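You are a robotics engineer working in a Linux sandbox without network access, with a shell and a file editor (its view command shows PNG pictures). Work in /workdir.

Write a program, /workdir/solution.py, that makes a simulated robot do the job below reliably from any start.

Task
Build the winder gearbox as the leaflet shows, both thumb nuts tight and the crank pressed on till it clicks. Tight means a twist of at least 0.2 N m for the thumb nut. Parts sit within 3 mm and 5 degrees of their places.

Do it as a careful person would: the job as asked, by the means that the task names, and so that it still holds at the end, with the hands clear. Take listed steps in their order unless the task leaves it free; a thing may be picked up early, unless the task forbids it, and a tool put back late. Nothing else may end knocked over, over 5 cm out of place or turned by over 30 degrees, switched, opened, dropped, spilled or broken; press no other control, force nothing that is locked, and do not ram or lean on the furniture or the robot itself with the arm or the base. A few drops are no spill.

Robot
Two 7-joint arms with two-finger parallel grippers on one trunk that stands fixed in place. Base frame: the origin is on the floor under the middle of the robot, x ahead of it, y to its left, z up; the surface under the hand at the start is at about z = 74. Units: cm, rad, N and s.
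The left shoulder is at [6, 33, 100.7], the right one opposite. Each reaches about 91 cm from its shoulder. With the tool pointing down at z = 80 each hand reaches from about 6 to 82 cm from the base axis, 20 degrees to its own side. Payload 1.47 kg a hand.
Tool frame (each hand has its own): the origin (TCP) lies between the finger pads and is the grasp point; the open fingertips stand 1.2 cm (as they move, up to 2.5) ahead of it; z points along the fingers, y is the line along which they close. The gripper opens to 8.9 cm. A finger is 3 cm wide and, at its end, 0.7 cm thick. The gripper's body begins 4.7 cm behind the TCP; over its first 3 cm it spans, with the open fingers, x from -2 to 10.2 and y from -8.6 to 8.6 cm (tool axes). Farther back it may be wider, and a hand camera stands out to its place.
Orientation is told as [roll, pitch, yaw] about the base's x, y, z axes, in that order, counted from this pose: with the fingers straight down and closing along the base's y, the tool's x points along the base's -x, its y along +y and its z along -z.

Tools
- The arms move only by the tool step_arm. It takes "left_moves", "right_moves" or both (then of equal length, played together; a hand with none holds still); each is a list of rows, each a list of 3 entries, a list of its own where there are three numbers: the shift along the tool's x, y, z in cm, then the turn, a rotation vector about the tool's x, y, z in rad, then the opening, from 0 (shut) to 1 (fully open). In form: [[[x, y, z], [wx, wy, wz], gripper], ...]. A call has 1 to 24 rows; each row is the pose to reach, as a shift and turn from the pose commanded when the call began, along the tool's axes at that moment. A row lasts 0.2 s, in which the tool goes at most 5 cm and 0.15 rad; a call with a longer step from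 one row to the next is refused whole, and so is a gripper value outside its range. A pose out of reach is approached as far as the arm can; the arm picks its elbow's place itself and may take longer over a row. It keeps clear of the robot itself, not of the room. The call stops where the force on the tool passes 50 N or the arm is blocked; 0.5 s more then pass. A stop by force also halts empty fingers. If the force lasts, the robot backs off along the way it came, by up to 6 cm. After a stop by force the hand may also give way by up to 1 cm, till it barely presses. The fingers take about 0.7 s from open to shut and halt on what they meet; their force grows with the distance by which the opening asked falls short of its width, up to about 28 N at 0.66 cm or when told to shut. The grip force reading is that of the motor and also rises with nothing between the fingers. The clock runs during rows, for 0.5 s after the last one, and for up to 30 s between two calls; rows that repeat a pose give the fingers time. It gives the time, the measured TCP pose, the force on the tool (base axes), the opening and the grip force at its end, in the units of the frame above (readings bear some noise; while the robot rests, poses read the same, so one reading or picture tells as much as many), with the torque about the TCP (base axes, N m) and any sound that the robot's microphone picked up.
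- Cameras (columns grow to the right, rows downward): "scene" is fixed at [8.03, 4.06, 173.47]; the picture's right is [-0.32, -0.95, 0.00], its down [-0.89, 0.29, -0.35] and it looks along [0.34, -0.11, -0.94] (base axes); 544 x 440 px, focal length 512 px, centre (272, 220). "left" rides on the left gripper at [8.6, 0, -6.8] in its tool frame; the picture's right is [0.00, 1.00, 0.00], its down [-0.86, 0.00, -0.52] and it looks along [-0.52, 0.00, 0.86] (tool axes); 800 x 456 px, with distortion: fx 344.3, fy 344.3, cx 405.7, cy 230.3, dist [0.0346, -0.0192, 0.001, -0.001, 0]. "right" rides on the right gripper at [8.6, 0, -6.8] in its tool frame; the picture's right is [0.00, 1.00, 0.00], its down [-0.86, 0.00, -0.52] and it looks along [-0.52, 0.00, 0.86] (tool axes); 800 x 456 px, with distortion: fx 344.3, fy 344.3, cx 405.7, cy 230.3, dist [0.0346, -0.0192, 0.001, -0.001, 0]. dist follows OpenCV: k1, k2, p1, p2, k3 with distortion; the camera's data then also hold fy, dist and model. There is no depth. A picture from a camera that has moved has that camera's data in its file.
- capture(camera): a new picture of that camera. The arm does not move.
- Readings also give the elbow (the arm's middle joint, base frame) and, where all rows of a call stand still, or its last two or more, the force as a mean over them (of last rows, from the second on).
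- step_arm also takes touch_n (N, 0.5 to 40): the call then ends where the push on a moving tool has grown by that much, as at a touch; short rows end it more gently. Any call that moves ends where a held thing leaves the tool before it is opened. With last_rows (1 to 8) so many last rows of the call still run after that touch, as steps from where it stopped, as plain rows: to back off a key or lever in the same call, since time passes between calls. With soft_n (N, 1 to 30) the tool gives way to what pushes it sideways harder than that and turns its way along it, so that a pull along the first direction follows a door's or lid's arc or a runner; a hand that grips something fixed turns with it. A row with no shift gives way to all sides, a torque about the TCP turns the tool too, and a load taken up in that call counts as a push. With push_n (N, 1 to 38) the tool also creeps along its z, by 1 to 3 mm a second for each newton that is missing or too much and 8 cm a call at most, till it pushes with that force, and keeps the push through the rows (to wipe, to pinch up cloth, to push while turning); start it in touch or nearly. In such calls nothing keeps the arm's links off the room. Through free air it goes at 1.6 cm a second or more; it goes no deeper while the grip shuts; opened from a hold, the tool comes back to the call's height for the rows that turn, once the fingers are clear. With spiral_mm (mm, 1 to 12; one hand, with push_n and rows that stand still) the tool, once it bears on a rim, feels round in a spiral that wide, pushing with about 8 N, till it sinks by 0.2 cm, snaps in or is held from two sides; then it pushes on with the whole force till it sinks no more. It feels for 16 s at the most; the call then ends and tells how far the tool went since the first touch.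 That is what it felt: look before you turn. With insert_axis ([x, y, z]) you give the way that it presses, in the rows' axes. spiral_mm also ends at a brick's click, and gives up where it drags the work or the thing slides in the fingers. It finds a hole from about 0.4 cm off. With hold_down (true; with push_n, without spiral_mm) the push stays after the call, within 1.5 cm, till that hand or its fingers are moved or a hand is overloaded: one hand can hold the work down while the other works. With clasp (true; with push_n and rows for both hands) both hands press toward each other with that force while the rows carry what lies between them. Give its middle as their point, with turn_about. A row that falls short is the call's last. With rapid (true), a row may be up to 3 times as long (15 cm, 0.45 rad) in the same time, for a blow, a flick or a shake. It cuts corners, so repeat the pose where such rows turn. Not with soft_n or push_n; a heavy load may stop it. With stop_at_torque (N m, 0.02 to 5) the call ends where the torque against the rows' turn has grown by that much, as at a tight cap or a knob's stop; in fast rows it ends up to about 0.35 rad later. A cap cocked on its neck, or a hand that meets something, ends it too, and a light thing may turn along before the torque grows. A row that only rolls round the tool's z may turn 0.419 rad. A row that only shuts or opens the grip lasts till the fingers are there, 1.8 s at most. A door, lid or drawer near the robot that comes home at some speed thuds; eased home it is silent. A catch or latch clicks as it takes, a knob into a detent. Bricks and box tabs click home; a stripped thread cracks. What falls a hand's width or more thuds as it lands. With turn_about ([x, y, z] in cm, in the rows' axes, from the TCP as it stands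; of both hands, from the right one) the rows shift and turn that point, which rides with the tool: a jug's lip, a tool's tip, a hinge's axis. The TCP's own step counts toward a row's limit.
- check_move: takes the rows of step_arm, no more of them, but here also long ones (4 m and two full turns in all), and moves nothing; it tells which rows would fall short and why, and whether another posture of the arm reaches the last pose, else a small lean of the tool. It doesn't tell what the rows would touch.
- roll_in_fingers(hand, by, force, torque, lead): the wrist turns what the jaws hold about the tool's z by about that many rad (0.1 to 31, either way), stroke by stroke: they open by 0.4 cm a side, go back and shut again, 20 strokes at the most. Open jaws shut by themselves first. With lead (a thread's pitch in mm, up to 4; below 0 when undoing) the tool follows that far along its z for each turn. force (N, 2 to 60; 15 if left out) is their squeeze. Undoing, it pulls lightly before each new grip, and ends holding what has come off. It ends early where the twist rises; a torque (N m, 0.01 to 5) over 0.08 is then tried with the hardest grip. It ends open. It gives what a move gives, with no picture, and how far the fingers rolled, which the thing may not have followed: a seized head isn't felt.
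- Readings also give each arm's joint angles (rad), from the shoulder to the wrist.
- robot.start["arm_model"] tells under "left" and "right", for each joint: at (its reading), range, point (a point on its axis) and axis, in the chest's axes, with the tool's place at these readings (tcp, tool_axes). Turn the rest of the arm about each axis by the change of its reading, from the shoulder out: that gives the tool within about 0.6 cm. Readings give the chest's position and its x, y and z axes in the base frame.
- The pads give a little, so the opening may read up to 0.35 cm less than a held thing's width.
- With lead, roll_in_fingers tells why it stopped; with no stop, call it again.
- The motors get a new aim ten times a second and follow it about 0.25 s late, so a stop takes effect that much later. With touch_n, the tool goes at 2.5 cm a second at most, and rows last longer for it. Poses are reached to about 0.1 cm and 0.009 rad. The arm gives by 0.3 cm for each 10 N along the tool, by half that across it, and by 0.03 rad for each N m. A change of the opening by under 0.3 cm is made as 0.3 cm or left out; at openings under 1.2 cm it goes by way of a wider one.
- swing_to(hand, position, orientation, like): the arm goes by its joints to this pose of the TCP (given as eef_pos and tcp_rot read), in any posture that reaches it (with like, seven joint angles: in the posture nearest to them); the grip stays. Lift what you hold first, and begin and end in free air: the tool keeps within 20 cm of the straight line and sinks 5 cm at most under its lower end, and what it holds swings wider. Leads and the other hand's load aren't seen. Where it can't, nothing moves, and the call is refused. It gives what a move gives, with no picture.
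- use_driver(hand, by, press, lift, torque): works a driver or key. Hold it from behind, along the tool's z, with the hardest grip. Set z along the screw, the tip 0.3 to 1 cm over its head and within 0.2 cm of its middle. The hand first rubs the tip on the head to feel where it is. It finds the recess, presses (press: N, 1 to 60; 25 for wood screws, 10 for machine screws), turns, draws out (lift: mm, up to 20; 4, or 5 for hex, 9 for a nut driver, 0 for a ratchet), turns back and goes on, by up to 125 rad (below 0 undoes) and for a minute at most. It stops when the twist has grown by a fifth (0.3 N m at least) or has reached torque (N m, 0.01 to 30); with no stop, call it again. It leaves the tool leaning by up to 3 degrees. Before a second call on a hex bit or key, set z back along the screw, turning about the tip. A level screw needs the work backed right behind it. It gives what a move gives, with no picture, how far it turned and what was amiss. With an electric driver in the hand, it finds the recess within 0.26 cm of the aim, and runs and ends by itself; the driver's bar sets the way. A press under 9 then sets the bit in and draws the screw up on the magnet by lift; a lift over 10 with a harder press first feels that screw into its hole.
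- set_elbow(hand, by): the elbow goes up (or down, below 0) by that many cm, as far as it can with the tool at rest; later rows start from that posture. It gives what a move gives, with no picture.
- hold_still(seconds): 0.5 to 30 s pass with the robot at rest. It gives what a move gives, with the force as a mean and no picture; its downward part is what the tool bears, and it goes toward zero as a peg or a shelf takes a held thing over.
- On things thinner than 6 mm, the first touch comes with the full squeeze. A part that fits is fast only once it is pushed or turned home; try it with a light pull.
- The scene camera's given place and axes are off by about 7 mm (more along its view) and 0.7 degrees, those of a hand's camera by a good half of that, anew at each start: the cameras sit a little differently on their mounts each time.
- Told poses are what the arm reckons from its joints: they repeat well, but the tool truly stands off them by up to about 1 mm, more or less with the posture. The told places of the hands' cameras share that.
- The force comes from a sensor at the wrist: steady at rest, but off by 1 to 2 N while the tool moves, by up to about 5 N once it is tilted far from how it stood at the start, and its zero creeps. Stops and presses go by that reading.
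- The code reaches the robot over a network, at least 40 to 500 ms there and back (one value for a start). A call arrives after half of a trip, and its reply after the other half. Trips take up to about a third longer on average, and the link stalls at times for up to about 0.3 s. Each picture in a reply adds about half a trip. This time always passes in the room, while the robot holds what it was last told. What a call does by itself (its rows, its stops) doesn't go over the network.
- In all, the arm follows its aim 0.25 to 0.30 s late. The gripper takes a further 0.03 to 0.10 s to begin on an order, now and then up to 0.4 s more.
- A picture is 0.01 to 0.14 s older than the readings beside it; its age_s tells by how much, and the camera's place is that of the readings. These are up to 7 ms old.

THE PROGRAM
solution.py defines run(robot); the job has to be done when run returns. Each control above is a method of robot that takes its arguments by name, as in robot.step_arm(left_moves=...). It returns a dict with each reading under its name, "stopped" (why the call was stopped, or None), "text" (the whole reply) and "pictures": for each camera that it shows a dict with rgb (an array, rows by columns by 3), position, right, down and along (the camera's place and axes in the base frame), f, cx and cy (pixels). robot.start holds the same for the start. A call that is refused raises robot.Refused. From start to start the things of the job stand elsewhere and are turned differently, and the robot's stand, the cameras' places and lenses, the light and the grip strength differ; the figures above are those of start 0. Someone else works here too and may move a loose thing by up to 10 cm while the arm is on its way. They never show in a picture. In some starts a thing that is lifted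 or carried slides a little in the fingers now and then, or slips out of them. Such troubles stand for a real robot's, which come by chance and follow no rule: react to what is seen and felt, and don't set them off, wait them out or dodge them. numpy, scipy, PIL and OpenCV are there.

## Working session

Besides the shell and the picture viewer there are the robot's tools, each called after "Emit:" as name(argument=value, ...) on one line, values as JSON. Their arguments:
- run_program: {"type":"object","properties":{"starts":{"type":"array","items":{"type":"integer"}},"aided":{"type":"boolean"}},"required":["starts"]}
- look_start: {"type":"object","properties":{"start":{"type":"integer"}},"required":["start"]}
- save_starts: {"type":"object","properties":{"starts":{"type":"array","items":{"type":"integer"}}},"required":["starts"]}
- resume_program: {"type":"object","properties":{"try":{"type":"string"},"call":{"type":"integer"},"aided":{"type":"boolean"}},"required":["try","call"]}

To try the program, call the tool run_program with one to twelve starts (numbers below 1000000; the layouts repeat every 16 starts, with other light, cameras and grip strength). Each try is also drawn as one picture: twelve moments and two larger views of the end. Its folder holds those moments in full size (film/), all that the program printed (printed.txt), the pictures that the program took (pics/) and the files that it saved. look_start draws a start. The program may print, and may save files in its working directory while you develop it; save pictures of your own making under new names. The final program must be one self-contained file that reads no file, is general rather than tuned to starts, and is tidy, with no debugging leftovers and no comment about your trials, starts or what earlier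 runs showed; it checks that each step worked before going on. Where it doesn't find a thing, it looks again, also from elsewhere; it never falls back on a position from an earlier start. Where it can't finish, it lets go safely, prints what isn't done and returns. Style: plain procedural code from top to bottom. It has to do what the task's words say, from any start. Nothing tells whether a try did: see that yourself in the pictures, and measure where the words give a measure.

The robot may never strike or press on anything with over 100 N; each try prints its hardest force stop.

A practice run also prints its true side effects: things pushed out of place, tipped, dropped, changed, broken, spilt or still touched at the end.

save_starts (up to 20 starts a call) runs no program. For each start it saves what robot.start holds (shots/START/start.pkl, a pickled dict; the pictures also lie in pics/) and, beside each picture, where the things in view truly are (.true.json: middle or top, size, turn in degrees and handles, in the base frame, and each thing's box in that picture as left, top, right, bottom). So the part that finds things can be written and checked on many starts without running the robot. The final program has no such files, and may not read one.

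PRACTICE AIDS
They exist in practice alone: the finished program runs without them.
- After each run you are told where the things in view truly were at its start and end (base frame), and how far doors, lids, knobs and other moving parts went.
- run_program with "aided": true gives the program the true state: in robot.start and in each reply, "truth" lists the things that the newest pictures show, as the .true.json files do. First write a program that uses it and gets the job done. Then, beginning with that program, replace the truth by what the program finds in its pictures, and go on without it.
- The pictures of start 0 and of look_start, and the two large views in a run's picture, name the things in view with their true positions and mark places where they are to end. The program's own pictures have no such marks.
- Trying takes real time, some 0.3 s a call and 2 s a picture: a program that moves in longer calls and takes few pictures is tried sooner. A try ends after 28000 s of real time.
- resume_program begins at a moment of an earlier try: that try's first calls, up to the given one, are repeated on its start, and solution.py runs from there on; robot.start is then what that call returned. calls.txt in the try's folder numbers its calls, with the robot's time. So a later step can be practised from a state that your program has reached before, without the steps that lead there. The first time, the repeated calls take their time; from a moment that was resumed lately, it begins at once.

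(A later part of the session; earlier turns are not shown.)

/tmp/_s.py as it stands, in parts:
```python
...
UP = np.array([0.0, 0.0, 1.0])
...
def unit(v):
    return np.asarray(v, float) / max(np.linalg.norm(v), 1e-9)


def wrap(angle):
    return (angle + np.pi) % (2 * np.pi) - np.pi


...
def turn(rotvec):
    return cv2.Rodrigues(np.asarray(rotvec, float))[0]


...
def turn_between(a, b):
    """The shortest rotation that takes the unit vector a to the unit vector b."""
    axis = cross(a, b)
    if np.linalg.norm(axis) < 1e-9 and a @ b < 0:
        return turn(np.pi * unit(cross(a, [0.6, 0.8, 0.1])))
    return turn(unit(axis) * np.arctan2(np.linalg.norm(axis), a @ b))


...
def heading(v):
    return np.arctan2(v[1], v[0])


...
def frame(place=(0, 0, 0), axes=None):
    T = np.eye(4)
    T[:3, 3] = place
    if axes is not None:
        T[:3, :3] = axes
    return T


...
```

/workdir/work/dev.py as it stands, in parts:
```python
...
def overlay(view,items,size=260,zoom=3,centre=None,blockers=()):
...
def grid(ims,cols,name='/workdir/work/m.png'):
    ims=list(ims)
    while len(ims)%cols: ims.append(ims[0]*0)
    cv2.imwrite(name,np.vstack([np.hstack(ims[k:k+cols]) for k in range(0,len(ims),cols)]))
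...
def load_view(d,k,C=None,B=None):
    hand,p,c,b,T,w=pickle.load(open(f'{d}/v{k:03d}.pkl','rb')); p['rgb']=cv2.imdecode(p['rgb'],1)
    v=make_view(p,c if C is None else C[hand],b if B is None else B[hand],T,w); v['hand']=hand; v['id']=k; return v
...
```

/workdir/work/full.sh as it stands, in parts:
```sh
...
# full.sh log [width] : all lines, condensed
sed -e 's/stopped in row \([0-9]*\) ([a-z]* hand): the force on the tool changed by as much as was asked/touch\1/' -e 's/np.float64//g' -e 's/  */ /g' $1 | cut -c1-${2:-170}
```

```bash
cd /workdir; cat src/30_views.py
```

```text
# ---------------------------------------------------------------------------------------------
# Pictures, and fitting a shape's outline to their edges
# ---------------------------------------------------------------------------------------------

# Middle and half width of the hue (degrees), and the least saturation.
HUES = {"red": (0, 15, 0.28), "orange": (24, 12, 0.30), "brass": (42, 13, 0.38), "yellow": (48, 14, 0.36),
        "teal": (186, 20, 0.22), "purple": (260, 32, 0.22)}


def make_view(picture, correction, balance, tool, width):
    told = frame(picture["position"],
                 Rotation.from_matrix(np.array([picture[k] for k in ("right", "down", "along")]).T).as_matrix())
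    rgb = cv2.GaussianBlur(picture["rgb"].astype(np.float32) / 255, (0, 0), 0.6) * np.float32(balance)
    lens = np.array([[picture["f"], 0, picture["cx"]], [0, picture.get("fy", picture["f"]), picture["cy"]], [0, 0, 1]])
    return {"told": told, "pose": told @ correction, "rgb": rgb, "lens": lens,
            "dist": np.array(picture.get("dist", np.zeros(5)), float), "tool": tool, "width": width, "maps": {}}


def white_balance(views):
    """The gains that make the brightest things in the views, paper for the most part, a light grey."""
    colours = np.vstack([view["rgb"][::4, ::4].reshape(-1, 3) for view in views])
    lightness = colours.min(1)
    return [0.76, 0.75, 0.735] / np.median(colours[lightness >= np.percentile(lightness, 93)], 0)


def project(view, points):
    X = (np.asarray(points, float) - view["pose"][:3, 3]) @ view["pose"][:3, :3]
    depth = np.maximum(X[..., 2], 0.5)
    x, y = X[..., 0] / depth, X[..., 1] / depth
    k1, k2, p1, p2, k3 = view["dist"]
    r2 = np.minimum(x * x + y * y, 2.2)
    gain = 1 + r2 * (k1 + r2 * (k2 + r2 * k3))
    K = view["lens"]
    return np.stack([(x * gain + 2 * p1 * x * y + p2 * (r2 + 2 * x * x)) * K[0, 0] + K[0, 2],
                     (y * gain + p1 * (r2 + 2 * y * y) + 2 * p2 * x * y) * K[1, 1] + K[1, 2]], -1)


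def rays(view, pixels):
    x = cv2.undistortPoints(np.array(pixels, float).reshape(-1, 1, 2), view["lens"], view["dist"]).reshape(-1, 2)
    return np.c_[x, np.ones(len(x))] @ view["pose"][:3, :3].T


def on_plane(view, pixels, z):
    eye, d = view["pose"][:3, 3], rays(view, pixels)
    return eye + d * (z - eye[2]) / np.minimum(d[:, 2:], -1e-3)


def in_picture(view, pixels, margin=0):
    rows, columns = view["rgb"].shape[:2]
    return ((pixels[..., 0] >= margin) & (pixels[..., 0] <= columns - 1 - margin)
            & (pixels[..., 1] >= margin) & (pixels[..., 1] <= rows - 1 - margin))


def sample(image, pixels):
    grid = np.asarray(pixels, np.float32).reshape(len(pixels), -1, 2)
    values = [cv2.remap(image, part[..., 0], part[..., 1], cv2.INTER_LINEAR, borderMode=cv2.BORDER_REPLICATE)
              for part in np.array_split(grid, 1 + len(grid) // 30000)]
    return np.concatenate(values).reshape(pixels.shape[:-1] + image.shape[2:])


def ramp(x, low, high):
    return np.clip((x - low) / (high - low), 0, 1)


def colour_map(view, colour):
    """How well each pixel matches a colour, from 0 to 1."""
    maps = view["maps"]
    if "hsv" not in maps:
        maps["hsv"] = cv2.split(cv2.cvtColor(view["rgb"], cv2.COLOR_RGB2HSV))
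    if colour not in maps:
        hue, saturation, value = maps["hsv"]
        if colour in HUES:
            middle, half, least = HUES[colour]
            off = np.abs((hue - middle + 180) % 360 - 180)
            maps[colour] = (ramp(off, half + 4, half - 4) * ramp(saturation, 0.6 * least, 1.4 * least)
                            * ramp(value, 0.03, 0.08))
        elif colour == "green":
            r, g, b = cv2.split(view["rgb"] + 0.02)
            maps[colour] = ramp(np.log(g / np.maximum(r, b)), 0.04, 0.14)
        elif colour == "grey":
            maps[colour] = 1 - colour_map(view, "green")
        elif colour == "bright":
            maps[colour] = np.log(view["rgb"].mean(2) + 0.04)
        elif colour == "any":
            maps[colour] = np.log(view["rgb"] + 0.1) * 0.7
        elif colour == "dark":
            maps[colour] = -colour_map(view, "bright")
        elif colour == "white":
            maps[colour] = 0.6 * np.log(view["rgb"].min(2) + 0.04) - 0.5 * colour_map(view, "green")
    return maps[colour]


def draw_pieces(mask, view, T, pieces, origin=(0, 0), scale=1.0):
    for piece in pieces:
        pixels = (project(view, apply(T, piece)) - origin) * scale
        hull = cv2.convexHull(np.clip(pixels * 16, -1e6, 1e6).astype(np.int32))
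        cv2.fillConvexPoly(mask, hull, 1, cv2.LINE_8, 4)
    return mask


def hidden_mask(view, blockers=()):
    """The pixels behind the hand's own fingers or behind other shapes, given as (pose, pieces)."""
    if "fingers" not in view["maps"]:
        view["maps"]["fingers"] = draw_pieces(np.zeros(view["rgb"].shape[:2], np.uint8), view, view["tool"],
                                              box_corners(gripper_boxes(view["width"])[:11]))
    mask = view["maps"]["fingers"].copy()
    for T, pieces in blockers:
        draw_pieces(mask, view, T, pieces)
    return cv2.dilate(mask, np.ones((5, 5), np.uint8))


def silhouette(view, T, pieces, covered_by=(), spacing=2.5):
    """Points of the pieces (in their own frame) on their outline in the picture, with outward normals."""
    starts, ends = [], []
    for piece in pieces:
        hull = cv2.convexHull(project(view, apply(T, piece)).astype(np.float32), returnPoints=False).ravel()
        starts.append(piece[hull])
        ends.append(piece[np.roll(hull, -1)])
    starts, ends = np.vstack(starts), np.vstack(ends)
    a, b = project(view, apply(T, starts)), project(view, apply(T, ends))
    length = np.linalg.norm(b - a, axis=1) + 1e-9
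    passed = np.cumsum(length)
    marks = np.arange(spacing / 2, passed[-1], max(spacing, passed[-1] / 3000))
    edge = np.searchsorted(passed, marks)
    points = ends[edge] + (starts - ends)[edge] * ((passed[edge] - marks) / length[edge])[:, None]
    normals = ((b - a) / length[:, None])[edge][:, ::-1] * [1, -1]
    if len(pieces) + len(covered_by) > 1:
        pixels = project(view, apply(T, points))
        low = np.clip(pixels.min(0) - 4, -50, 900)
        size = ((np.clip(pixels.max(0) + 4, low + 1, 950) - low) * 3).astype(int) + 1
        mask = draw_pieces(np.zeros(size[::-1], np.uint8), view, T, list(pieces) + list(covered_by), low, 3)
        free = np.ones(len(points), bool)
        for out in (0.6, 2.0):
            at = np.clip(np.round((pixels + normals * out - low) * 3).astype(int), 0, size - 1)
            free &= mask[at[:, 1], at[:, 0]] == 0
        points, normals = points[free], normals[free]
    return points, normals


def ring_edge(view, T, radius, z, x=0.0, y=0.0, inward=False, spacing=2.0):
    points, normals = silhouette(view, T, [circle(radius, z, x, y, 64)], spacing=spacing)
    return points, -normals if inward else normals


def outline(view, kind, T):
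    """The edges that a shape shows, as (points, normals, the colour on their inner side)."""
    if kind == "base":
        points, normals = silhouette(view, T, [SOLE], STUDS + [BLOCK], 10.0)
        upper = points[:, 2] > SOLE_TOP - 0.01
        return ([ring_edge(view, T, 0.49, DOT_TOP, x, DOT_SIDE) + (colour,) for colour, x in DOTS.items()]
                + [silhouette(view, T, [BLOCK], STUDS, 8.0) + ("dark",), (points[upper], normals[upper], "grey")])
    height = PIECES[kind][0][:, 2].max()
    face = height if apply(inverse(T), view["pose"][:3, 3])[2] > height / 2 else 0.0
    if kind == "bearing":
        seal = abs(face - 0.015)
        return [ring_edge(view, T, 1.11, seal) + ("red",), ring_edge(view, T, 0.7, seal, inward=True) + ("red",)]
    if kind == "thumb nut":
        return [silhouette(view, T, PIECES[kind], spacing=3.5) + ("any",),
                ring_edge(view, T, 0.43, face, inward=True, spacing=1.5) + ("bright",)]
    if kind == "spacer":
        points, normals = silhouette(view, T, PIECES[kind])
        beyond = np.abs(points[:, 2] - face) > 0.01
        return [(points[beyond], normals[beyond], "any"), ring_edge(view, T, 0.8, face) + ("any",),
                ring_edge(view, T, 0.43, face, inward=True) + ("any",)]
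    if kind == "crank":
        hub, arm, handle = PIECES[kind]
        return [silhouette(view, T, [hub, arm], [handle]) + ("orange",),
                silhouette(view, T, [handle], [hub, arm]) + ("dark",)]
    if kind == "plate":
        holes = [(1.35, x) for x in DOTS.values()] + [(0.46, side * STUD_PITCH) for side in (-1, 1)]
        return ([silhouette(view, T, PIECES[kind], spacing=6.0) + ("any",)]
                + [ring_edge(view, T, radius, height, x, spacing=5.0) + ("any",) for radius, x in holes])
    return [silhouette(view, T, PIECES[kind], spacing=2.0) + (COLOUR[kind],)]


def find_edges(view, pixels, normals, colour, reach):
    """Along each normal: the offset at which the colour ends, and whether it does end there."""
    steps = np.arange(-reach - 3, reach + 3.1, 0.5)
    line = pixels[:, None] + normals[:, None] * steps[:, None]
    profile = sample(colour_map(view, colour), line)
    drop = profile[:, 4:-8] - profile[:, 8:-4]
    if colour == "any":
        drop = np.linalg.norm(drop, axis=2)
    best = np.argmax(drop * np.exp(-0.5 * (steps[6:-6] / reach) ** 2), 1)
    rows = np.arange(len(pixels))
    found = drop[rows, best] > (0.25 if colour in HUES else 0.10)
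    window = sample(view["rgb"], line)[rows[:, None], best[:, None] + 6 + np.arange(-4, 5)]
    change = np.einsum("nkc,nc->nk", np.diff(window, axis=1), window[:, -1] - window[:, 0])
    weight = np.maximum(change, 0) ** 2 + 1e-12
    return steps[best + 6] + weight @ np.arange(-1.75, 2, 0.5) / weight.sum(1), found


def match_outline(view, kind, T, hidden, reach):
    """The outline's visible points, their normals, the edge pixels found for them and which were found."""
    matches = [(np.zeros((0, 3)), np.zeros((0, 2)), np.zeros((0, 2)), np.zeros(0, bool))]
    for points, normals, colour in outline(view, kind, T):
        pixels = project(view, apply(T, points))
        seen = in_picture(view, pixels, 4)
        seen[seen] = hidden[pixels[seen, 1].astype(int), pixels[seen, 0].astype(int)] == 0
        if seen.any():
            offset, found = find_edges(view, pixels[seen], normals[seen], colour, reach)
            matches.append((points[seen], normals[seen], pixels[seen] + normals[seen] * offset[:, None], found))
    return [np.concatenate(column) for column in zip(*matches)]


def fit_pose(views, kind, T, doubt, reaches=(8, 4, 2, 2), axes=None, pivot=None, blockers=()):
    """Moves a shape onto its edges in the views. doubt: how far the pose may be off, as shifts along and
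    turns about the axes. Returns the pose, the share of the outline that fits and its count of points."""
    axes = T[:3, :3] if axes is None else axes
    pivot = apply(T, PIECES[kind][0].mean(0) if kind in PIECES else np.zeros(3)) if pivot is None else pivot
    doubt = np.maximum(np.array(doubt, float), 1e-6)
    hidden = [hidden_mask(view, blockers) for view in views]

    def moved(d):
        return shifted(turned(T, turn(axes @ d[3:]), pivot), axes @ d[:3])

    def misses(d, matches):
        pose = moved(d)
        return np.concatenate([((project(view, apply(pose, points)) - edges) * normals).sum(1)
                               for view, (points, normals, edges, _) in zip(views, matches)])

    d = np.zeros(6)
    for reach in reaches:
        matches = [match_outline(view, kind, moved(d), mask, reach) for view, mask in zip(views, hidden)]
        found = np.concatenate([m[3] for m in matches])
        if found.sum() < 8:
            return T, 0.0, len(found)
        miss = misses(d, matches)
        J = np.stack([misses(d + 1e-4 * e, matches) - miss for e in np.eye(6)], 1) / 1e-4
        step = np.zeros(6)
        for scale in (reach, reach / 2, reach / 4, reach / 4):
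            weight = found / (1 + ((miss + J @ step) / max(scale, 0.5)) ** 2) ** 2
            step = -np.linalg.solve(J.T @ (J * weight[:, None]) + np.diag(doubt ** -2),
                                    J.T @ (weight * miss) + d / doubt ** 2)
        d = d + step
    return moved(d), np.mean(found & (np.abs(misses(d, matches)) < 1.0)), len(found)
```

```bash
cd /workdir; cat > work/t5.py <<'EOF'
exec(open('/workdir/work/dev.py').read())
import sys
def held_overlay(run,k,pos,z,yaw,size=300,zoom=1.6):
    v=load_view('/workdir/runs/'+run,k)
    R=turn_between(UP,unit(z)); 
    # rotate about z so that heading of x matches
    best=min(np.linspace(-np.pi,np.pi,720),key=lambda a: abs(wrap(heading((R@turn(UP*a))[:,0])-yaw)))
    T=v['tool']@frame(pos,R@turn(UP*best))
    return overlay(v,[('crank',T)],size,zoom)
ims=[held_overlay('032_start41',74,[-0.494,0,3.016],[0,0,-1],-2.88),
     held_overlay('032_start35',83,[-0.513,0,2.991],[0.002,0,-1],3.14),
     held_overlay('032_start33',72,[-0.502,0,3.038],[0.002,0,-1],3.14)]
def raw(run,k):
    v=load_view('/workdir/runs/'+run,k); im=(v['rgb'][:,:,::-1].clip(0,1)**0.8*255).astype(np.uint8); return cv2.resize(im[:,170:630],(480,480))
ims+=[raw('032_start35',81),raw('032_start35',82),raw('032_start39',88)]
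grid(ims,3)
EOF
python work/t5.py
```

```text
(no output)
```

View /workdir/work/m.png

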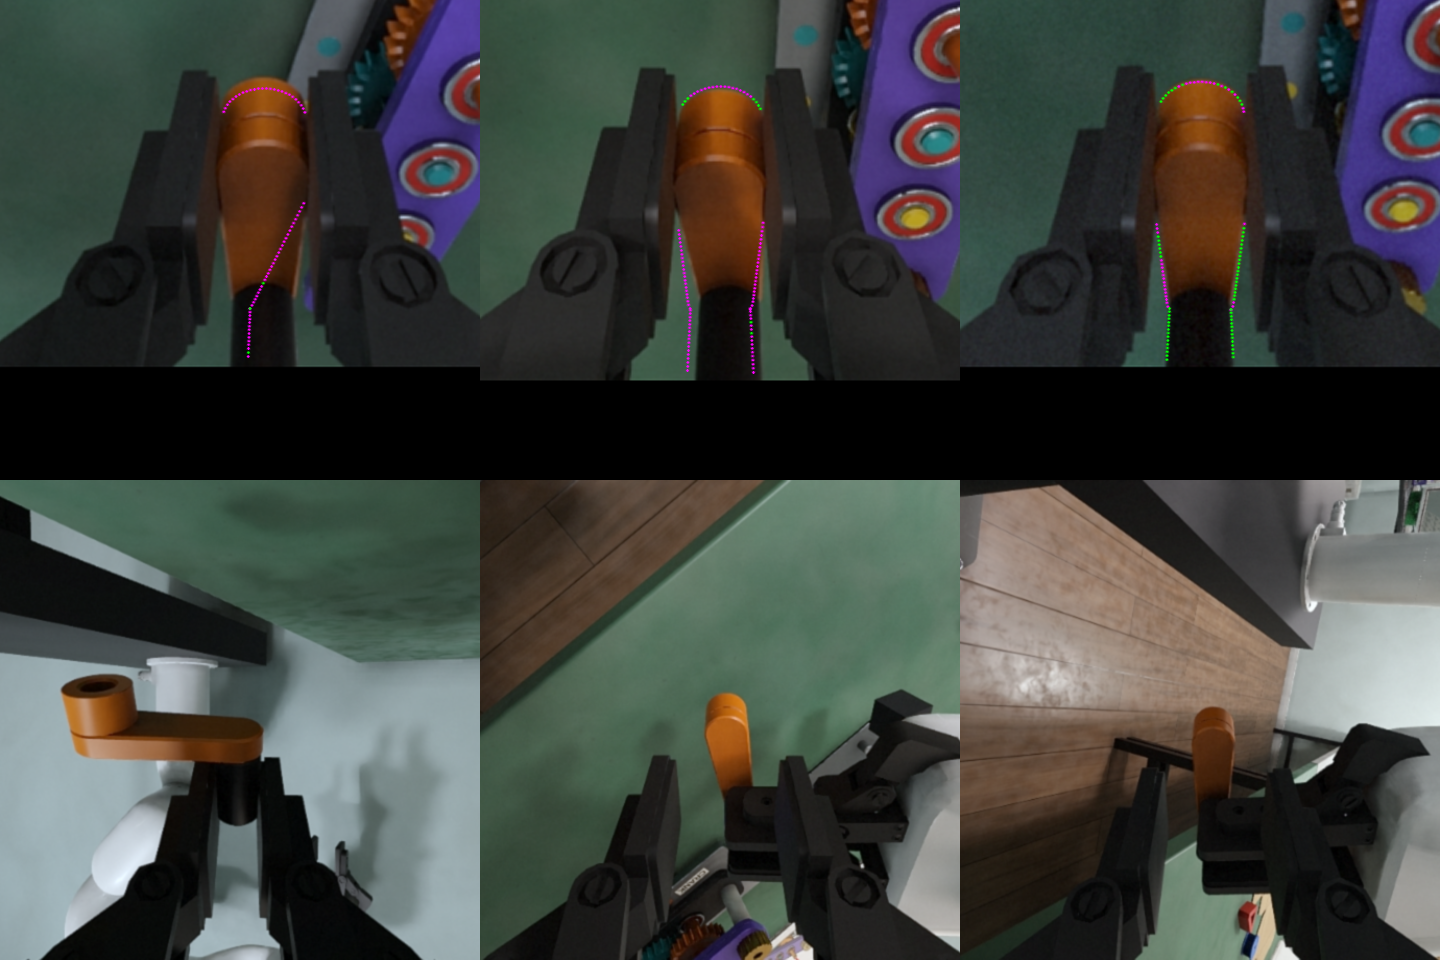

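```bash
cd /workdir; awk '/CHECKPOINT 13/{f=1} f' runs/032_start32/log.txt | grep -vE "^  view|fit " | sed -E 's/ +q \[.*//; s/: the force on the tool changed by as much as was asked//' | cut -c1-160 | head -48; echo ======; grep -B8 -A8 "REFUSED" runs/032_start34/log.txt | cut -c1-330 | tail -24
```

```text
CHECKPOINT 13 call 346
PICK thumb nut [ 47.944 -43.187  74.   ] [-0.  0.  1.] 0.0 right put down (0, 0, 0.3) 16.2 -2.09 [-0.26  0.15  0.  ]
  #347 680s swin l [32.97, 40.0, 104.01] [0.0, 0.002, -1.571] F [-0.2, -0.1, -0.2] Mz -0.01 w 1.21
  #348 681s step r [33.02, -32.98, 104.04] [-0.001, 0.002, 1.574] F [-0.1, -0.1, -0.3] Mz 0.0 w 3.84
  #349 683s swin r [52.81, -10.34, 107.37] [0.012, -0.004, 2.138] F [0.1, 0.2, -0.3] Mz 0.01 w 3.84
  #350 685s swin r [53.43, -23.57, 90.13] [0.103, -0.199, -3.1] F [-0.5, 0.1, 0.2] Mz 0.02 w 3.84
  #351 688s swin r [49.55, -40.35, 87.5] [-0.001, -0.298, -2.091] F [-0.6, 0.1, 0.0] Mz 0.03 w 3.84
   at [ 47.912 -43.129  74.   ] [-0.  0.  1.] -0.0
  #353 689s step r [48.31, -42.45, 79.52] [-0.005, -0.302, -2.093] F [-0.5, 0.2, 0.1] Mz 0.03 w 3.84
   at [ 47.904 -43.139  74.   ] [0. 0. 1.] -0.0
  #355 690s step r [48.19, -42.74, 78.59] [-0.004, -0.3, -2.092] F [-0.5, 0.2, 0.0] Mz 0.03 w 3.84
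  #356 692s step r [47.93, -43.15, 76.96] [-0.002, -0.3, -2.092] F [-0.6, 0.0, 0.1] Mz 0.02 w 3.84 {'touch_n': 3.5}
  #357 693s step r [47.92, -43.14, 76.97] [-0.002, -0.3, -2.092] F [-0.4, 0.1, 0.1] Mz 0.02 w 2.73
  #358 695s step r [47.89, -43.17, 85.49] [-0.002, -0.3, -2.092] F [-0.7, 0.3, -0.7] Mz 0.03 w 2.73
PUT DOWN
  #359 696s swin r [47.56, -41.59, 89.47] [-0.002, -0.3, -2.092] F [-0.5, 0.2, -0.5] Mz 0.02 w 2.73
  swing_to REFUSED it found no way there; nothing moved {'hand': 'right', 'position': array([26.187,  1.372, 87.482]), 'orientation': array([ 0.   , -0.3  ,  0.
  #360 699s swin r [42.54, -19.46, 82.61] [-0.163, -0.173, -0.796] F [-0.4, 0.1, -0.7] Mz 0.03 w 2.73
  #361 700s swin r [26.17, 1.31, 87.55] [-0.003, -0.298, 0.532] F [0.2, 0.2, -1.0] Mz 0.0 w 2.73
  #362 702s step r [28.92, 3.0, 79.98] [0.0, -0.3, 0.527] F [0.4, 0.1, -0.9] Mz 0.01 w 2.73
   held was [0.879 0.    2.84 ] [-0.296 -0.    -0.955] 1.068 tool-aim [-0.044  0.092  0.015]
   held now [ 0.778 -0.     2.84 ] [-0.295  0.008 -0.955] 1.066
  #364 703s step r [28.9, 2.88, 78.9] [0.01, -0.3, 0.522] F [0.3, 0.2, -1.0] Mz 0.01 w 2.73
  #365 705s step r [28.89, 2.95, 77.35] [0.01, -0.3, 0.522] F [0.2, 0.2, -0.9] Mz 0.01 w 2.73 {'touch_n': 3}
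  #366 707s step r [28.89, 3.02, 77.0] [0.011, -0.3, 0.524] F [0.2, 0.3, -0.2] Mz 0.01 w 2.73 {'touch_n': 2} stopped in row 8 (right hand)
  #367 708s step r [28.89, 3.01, 77.0] [0.011, -0.3, 0.524] F [0.2, 0.0, -0.2] Mz 0.01 w 4.0
  #368 709s step r [28.24, 2.57, 79.37] [0.011, -0.302, 0.524] F [0.4, 0.1, -0.5] Mz 0.01 w 4.0
  #369 711s step r [26.14, 1.23, 87.5] [0.012, -0.302, 0.522] F [0.2, 0.1, -0.3] Mz 0.0 w 4.0
  #370 714s swin r [39.63, -11.52, 114.36] [0.15, 0.066, -2.16] F [0.1, 0.0, -0.1] Mz 0.0 w 4.0
  #371 717s swin r [32.95, -33.01, 104.0] [0.0, -0.004, 1.567] F [0.0, 0.1, 0.0] Mz 0.0 w 4.0
  #372 718s step l [33.05, 39.99, 104.04] [0.002, 0.002, -1.571] F [-0.1, -0.2, -0.3] Mz -0.02 w 4.0
  #373 720s swin l [28.98, 2.99, 87.86] [-0.002, -0.002, -2.616] F [-0.4, 0.0, 0.0] Mz -0.02 w 4.0
   at [29.005  3.153 74.   ] [-0.  0.  1.] 2.618
  #375 722s step l [29.0, 3.18, 79.23] [-0.002, -0.002, -2.616] F [-0.3, -0.1, -0.6] Mz -0.02 w 4.0
   at [28.946  3.128 74.   ] [-0.  0.  1.] 2.618
  #377 723s step l [29.03, 3.11, 78.22] [-0.002, -0.002, -2.616] F [-0.3, -0.1, -0.3] Mz -0.01 w 4.0
  #378 725s step l [28.97, 3.14, 76.85] [-0.002, -0.002, -2.616] F [-0.4, -0.1, -0.2] Mz -0.01 w 4.0 {'touch_n': 3.5}
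  #379 726s step l [28.97, 3.14, 76.86] [0.0, -0.002, -2.616] F [-0.2, -0.4, -0.1] Mz -0.02 w 2.73
  #380 727s step l [28.94, 3.11, 85.36] [-0.002, -0.002, -2.616] F [-0.4, -0.4, -1.1] Mz -0.02 w 2.73
FIT thumb nut [-8.26  0.    6.9 ] left
  #381 730s swin l [41.71, 1.37, 87.25] [-0.005, 0.0, 2.618] F [-0.4, 0.0, -0.7] Mz -0.02 w 2.73
   held was [-0.011  0.     2.827] [-0.001  0.    -1.   ] -2.093 tool-aim [0.036 0.077 0.032]
   held now [-0.049 -0.043  2.827] [-0.001 -0.    -1.   ] -2.093
  #383 733s swin l [51.22, -6.96, 94.0] [-0.002, -0.003, -1.571] F [-0.5, 0.0, -0.9] Mz -0.02 w 2.73
  #385 736s swin l [51.21, -7.01, 94.0] [0.004, -0.001, -3.14] F [-0.3, 0.2, -0.7] Mz -0.01 w 2.73
  #386 738s swin l [51.3, -6.93, 94.02] [0.002, -0.002, 1.571] F [-0.2, -0.1, -0.8] Mz -0.01 w 2.73
  #388 739s swin l [51.27, -6.91, 100.02] [0.002, -0.002, 1.573] F [-0.4, -0.1, -0.8] Mz -0.02 w 2.73
  #390 742s swin l [51.31, -6.89, 100.05] [0.004, -0.002, 3.138] F [-0.3, -0.2, -0.6] Mz -0.02 w 2.73
======
  #369 718s swin r [47.05, -17.14, 88.53] [-0.59, -0.293, 0.092] F [-0.3, 1.4, 0.4] Mz -0.05 w 0.0    q [ 1.381  0.129 -0.75   2.26  -0.679  1.002 -2.075]
  view 65 right
  #371 720s swin r [52.32, -26.82, 86.98] [-0.004, 0.002, -1.569] F [-0.3, 1.0, 0.4] Mz 0.0 w 0.0    q [ 0.784  0.154 -0.665  2.192  0.131  0.836 -1.538]
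  view 66 right
  #373 724s swin r [52.29, -26.78, 86.96] [-0.002, 0.002, -3.138] F [0.2, 1.2, 0.4] Mz -0.01 w 0.0    q [ 0.805  0.152 -0.686  2.197  0.133  0.829  0.03 ]
  #374 727s swin r [52.28, -26.79, 86.98] [0.0, 0.002, 1.567] F [0.1, 1.1, 0.7] Mz -0.01 w 0.0    q [ 0.836  0.157 -0.717  2.196  0.136  0.833  1.607]
--
  #407 896s step r [50.13, -27.0, 79.41] [0.005, 0.602, 3.14] F [0.0, 1.5, 0.5] Mz -0.12 w 4.0    q [ 0.606  0.239 -0.377  2.765  0.162 -0.435  0.101]
  view 72 right
   at [ 52.362 -26.994  74.   ] [-0. -0.  1.] -0.0
  #409 898s step r [50.63, -27.03, 78.59] [0.004, 0.602, 3.14] F [-0.1, 1.4, 0.6] Mz -0.12 w 4.0    q [ 0.564  0.283 -0.351  2.744  0.115 -0.456  0.138]
  #410 901s step r [51.68, -26.99, 77.05] [0.001, 0.602, 3.141] F [0.0, 1.3, 0.6] Mz -0.12 w 4.0 {'touch_n': 3.5}   q [ 0.511  0.365 -0.316  2.697  0.068 -0.49   0.18 ]
  #411 902s step r [51.69, -27.01, 77.08] [0.002, 0.604, 3.14] F [-0.1, 1.0, 1.0] Mz -0.13 w 2.72    q [ 0.513  0.363 -0.316  2.698  0.07  -0.49   0.18 ]
  #412 904s step r [51.69, -26.98, 85.62] [0.0, 0.604, 3.14] F [0.4, 0.8, -0.5] Mz -0.08 w 2.72    q [ 1.243  0.073 -0.866  2.632  1.025 -0.195 -0.667]
PUT DOWN
  swing_to REFUSED it found no way there; nothing moved {'hand': 'right', 'position': array([37.543,  0.031, 86.134]), 'orientation': array([ 0.   ,  0.602, -2.096]), 'like': array([ 1.113, -0.024, -0.17 ,  2.56 ,  1.455,  0.055, -1.542])}
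  #413 907s swin r [46.53, -12.86, 84.97] [-0.002, 0.553, -2.632] F [-0.7, 1.0, 0.9] Mz -0.09 w 2.72    q [ 1.306  0.023 -0.646  2.601  1.227 -0.07  -1.091]
  #414 908s swin r [37.47, -0.01, 86.04] [-0.004, 0.599, -2.096] F [-0.1, 1.0, -0.2] Mz -0.06 w 2.72    q [ 1.396 -0.028 -0.454  2.564  1.442  0.051 -1.534]
  #415 910s step r [40.67, 5.4, 80.02] [-0.003, 0.599, -2.098] F [0.3, 1.2, 0.2] Mz -0.04 w 2.72    q [ 1.367  0.351 -0.442  2.271  1.876  0.187 -1.874]
  view 73 right
   held was [-1.186  0.     2.907] [ 0.566 -0.    -0.824] -0.002 tool-aim [-0.04   0.043 -0.059]
     fit thumb nut 0.95 [-1.059  0.017  2.907] [ 0.565 -0.043 -0.824] -0.002
     fit thumb nut 0.99 [-1.258 -0.086  2.933] [ 0.648  0.052 -0.76 ] -0.005
   held now [-1.258 -0.086  2.933] [ 0.648  0.052 -0.76 ] -0.005
```

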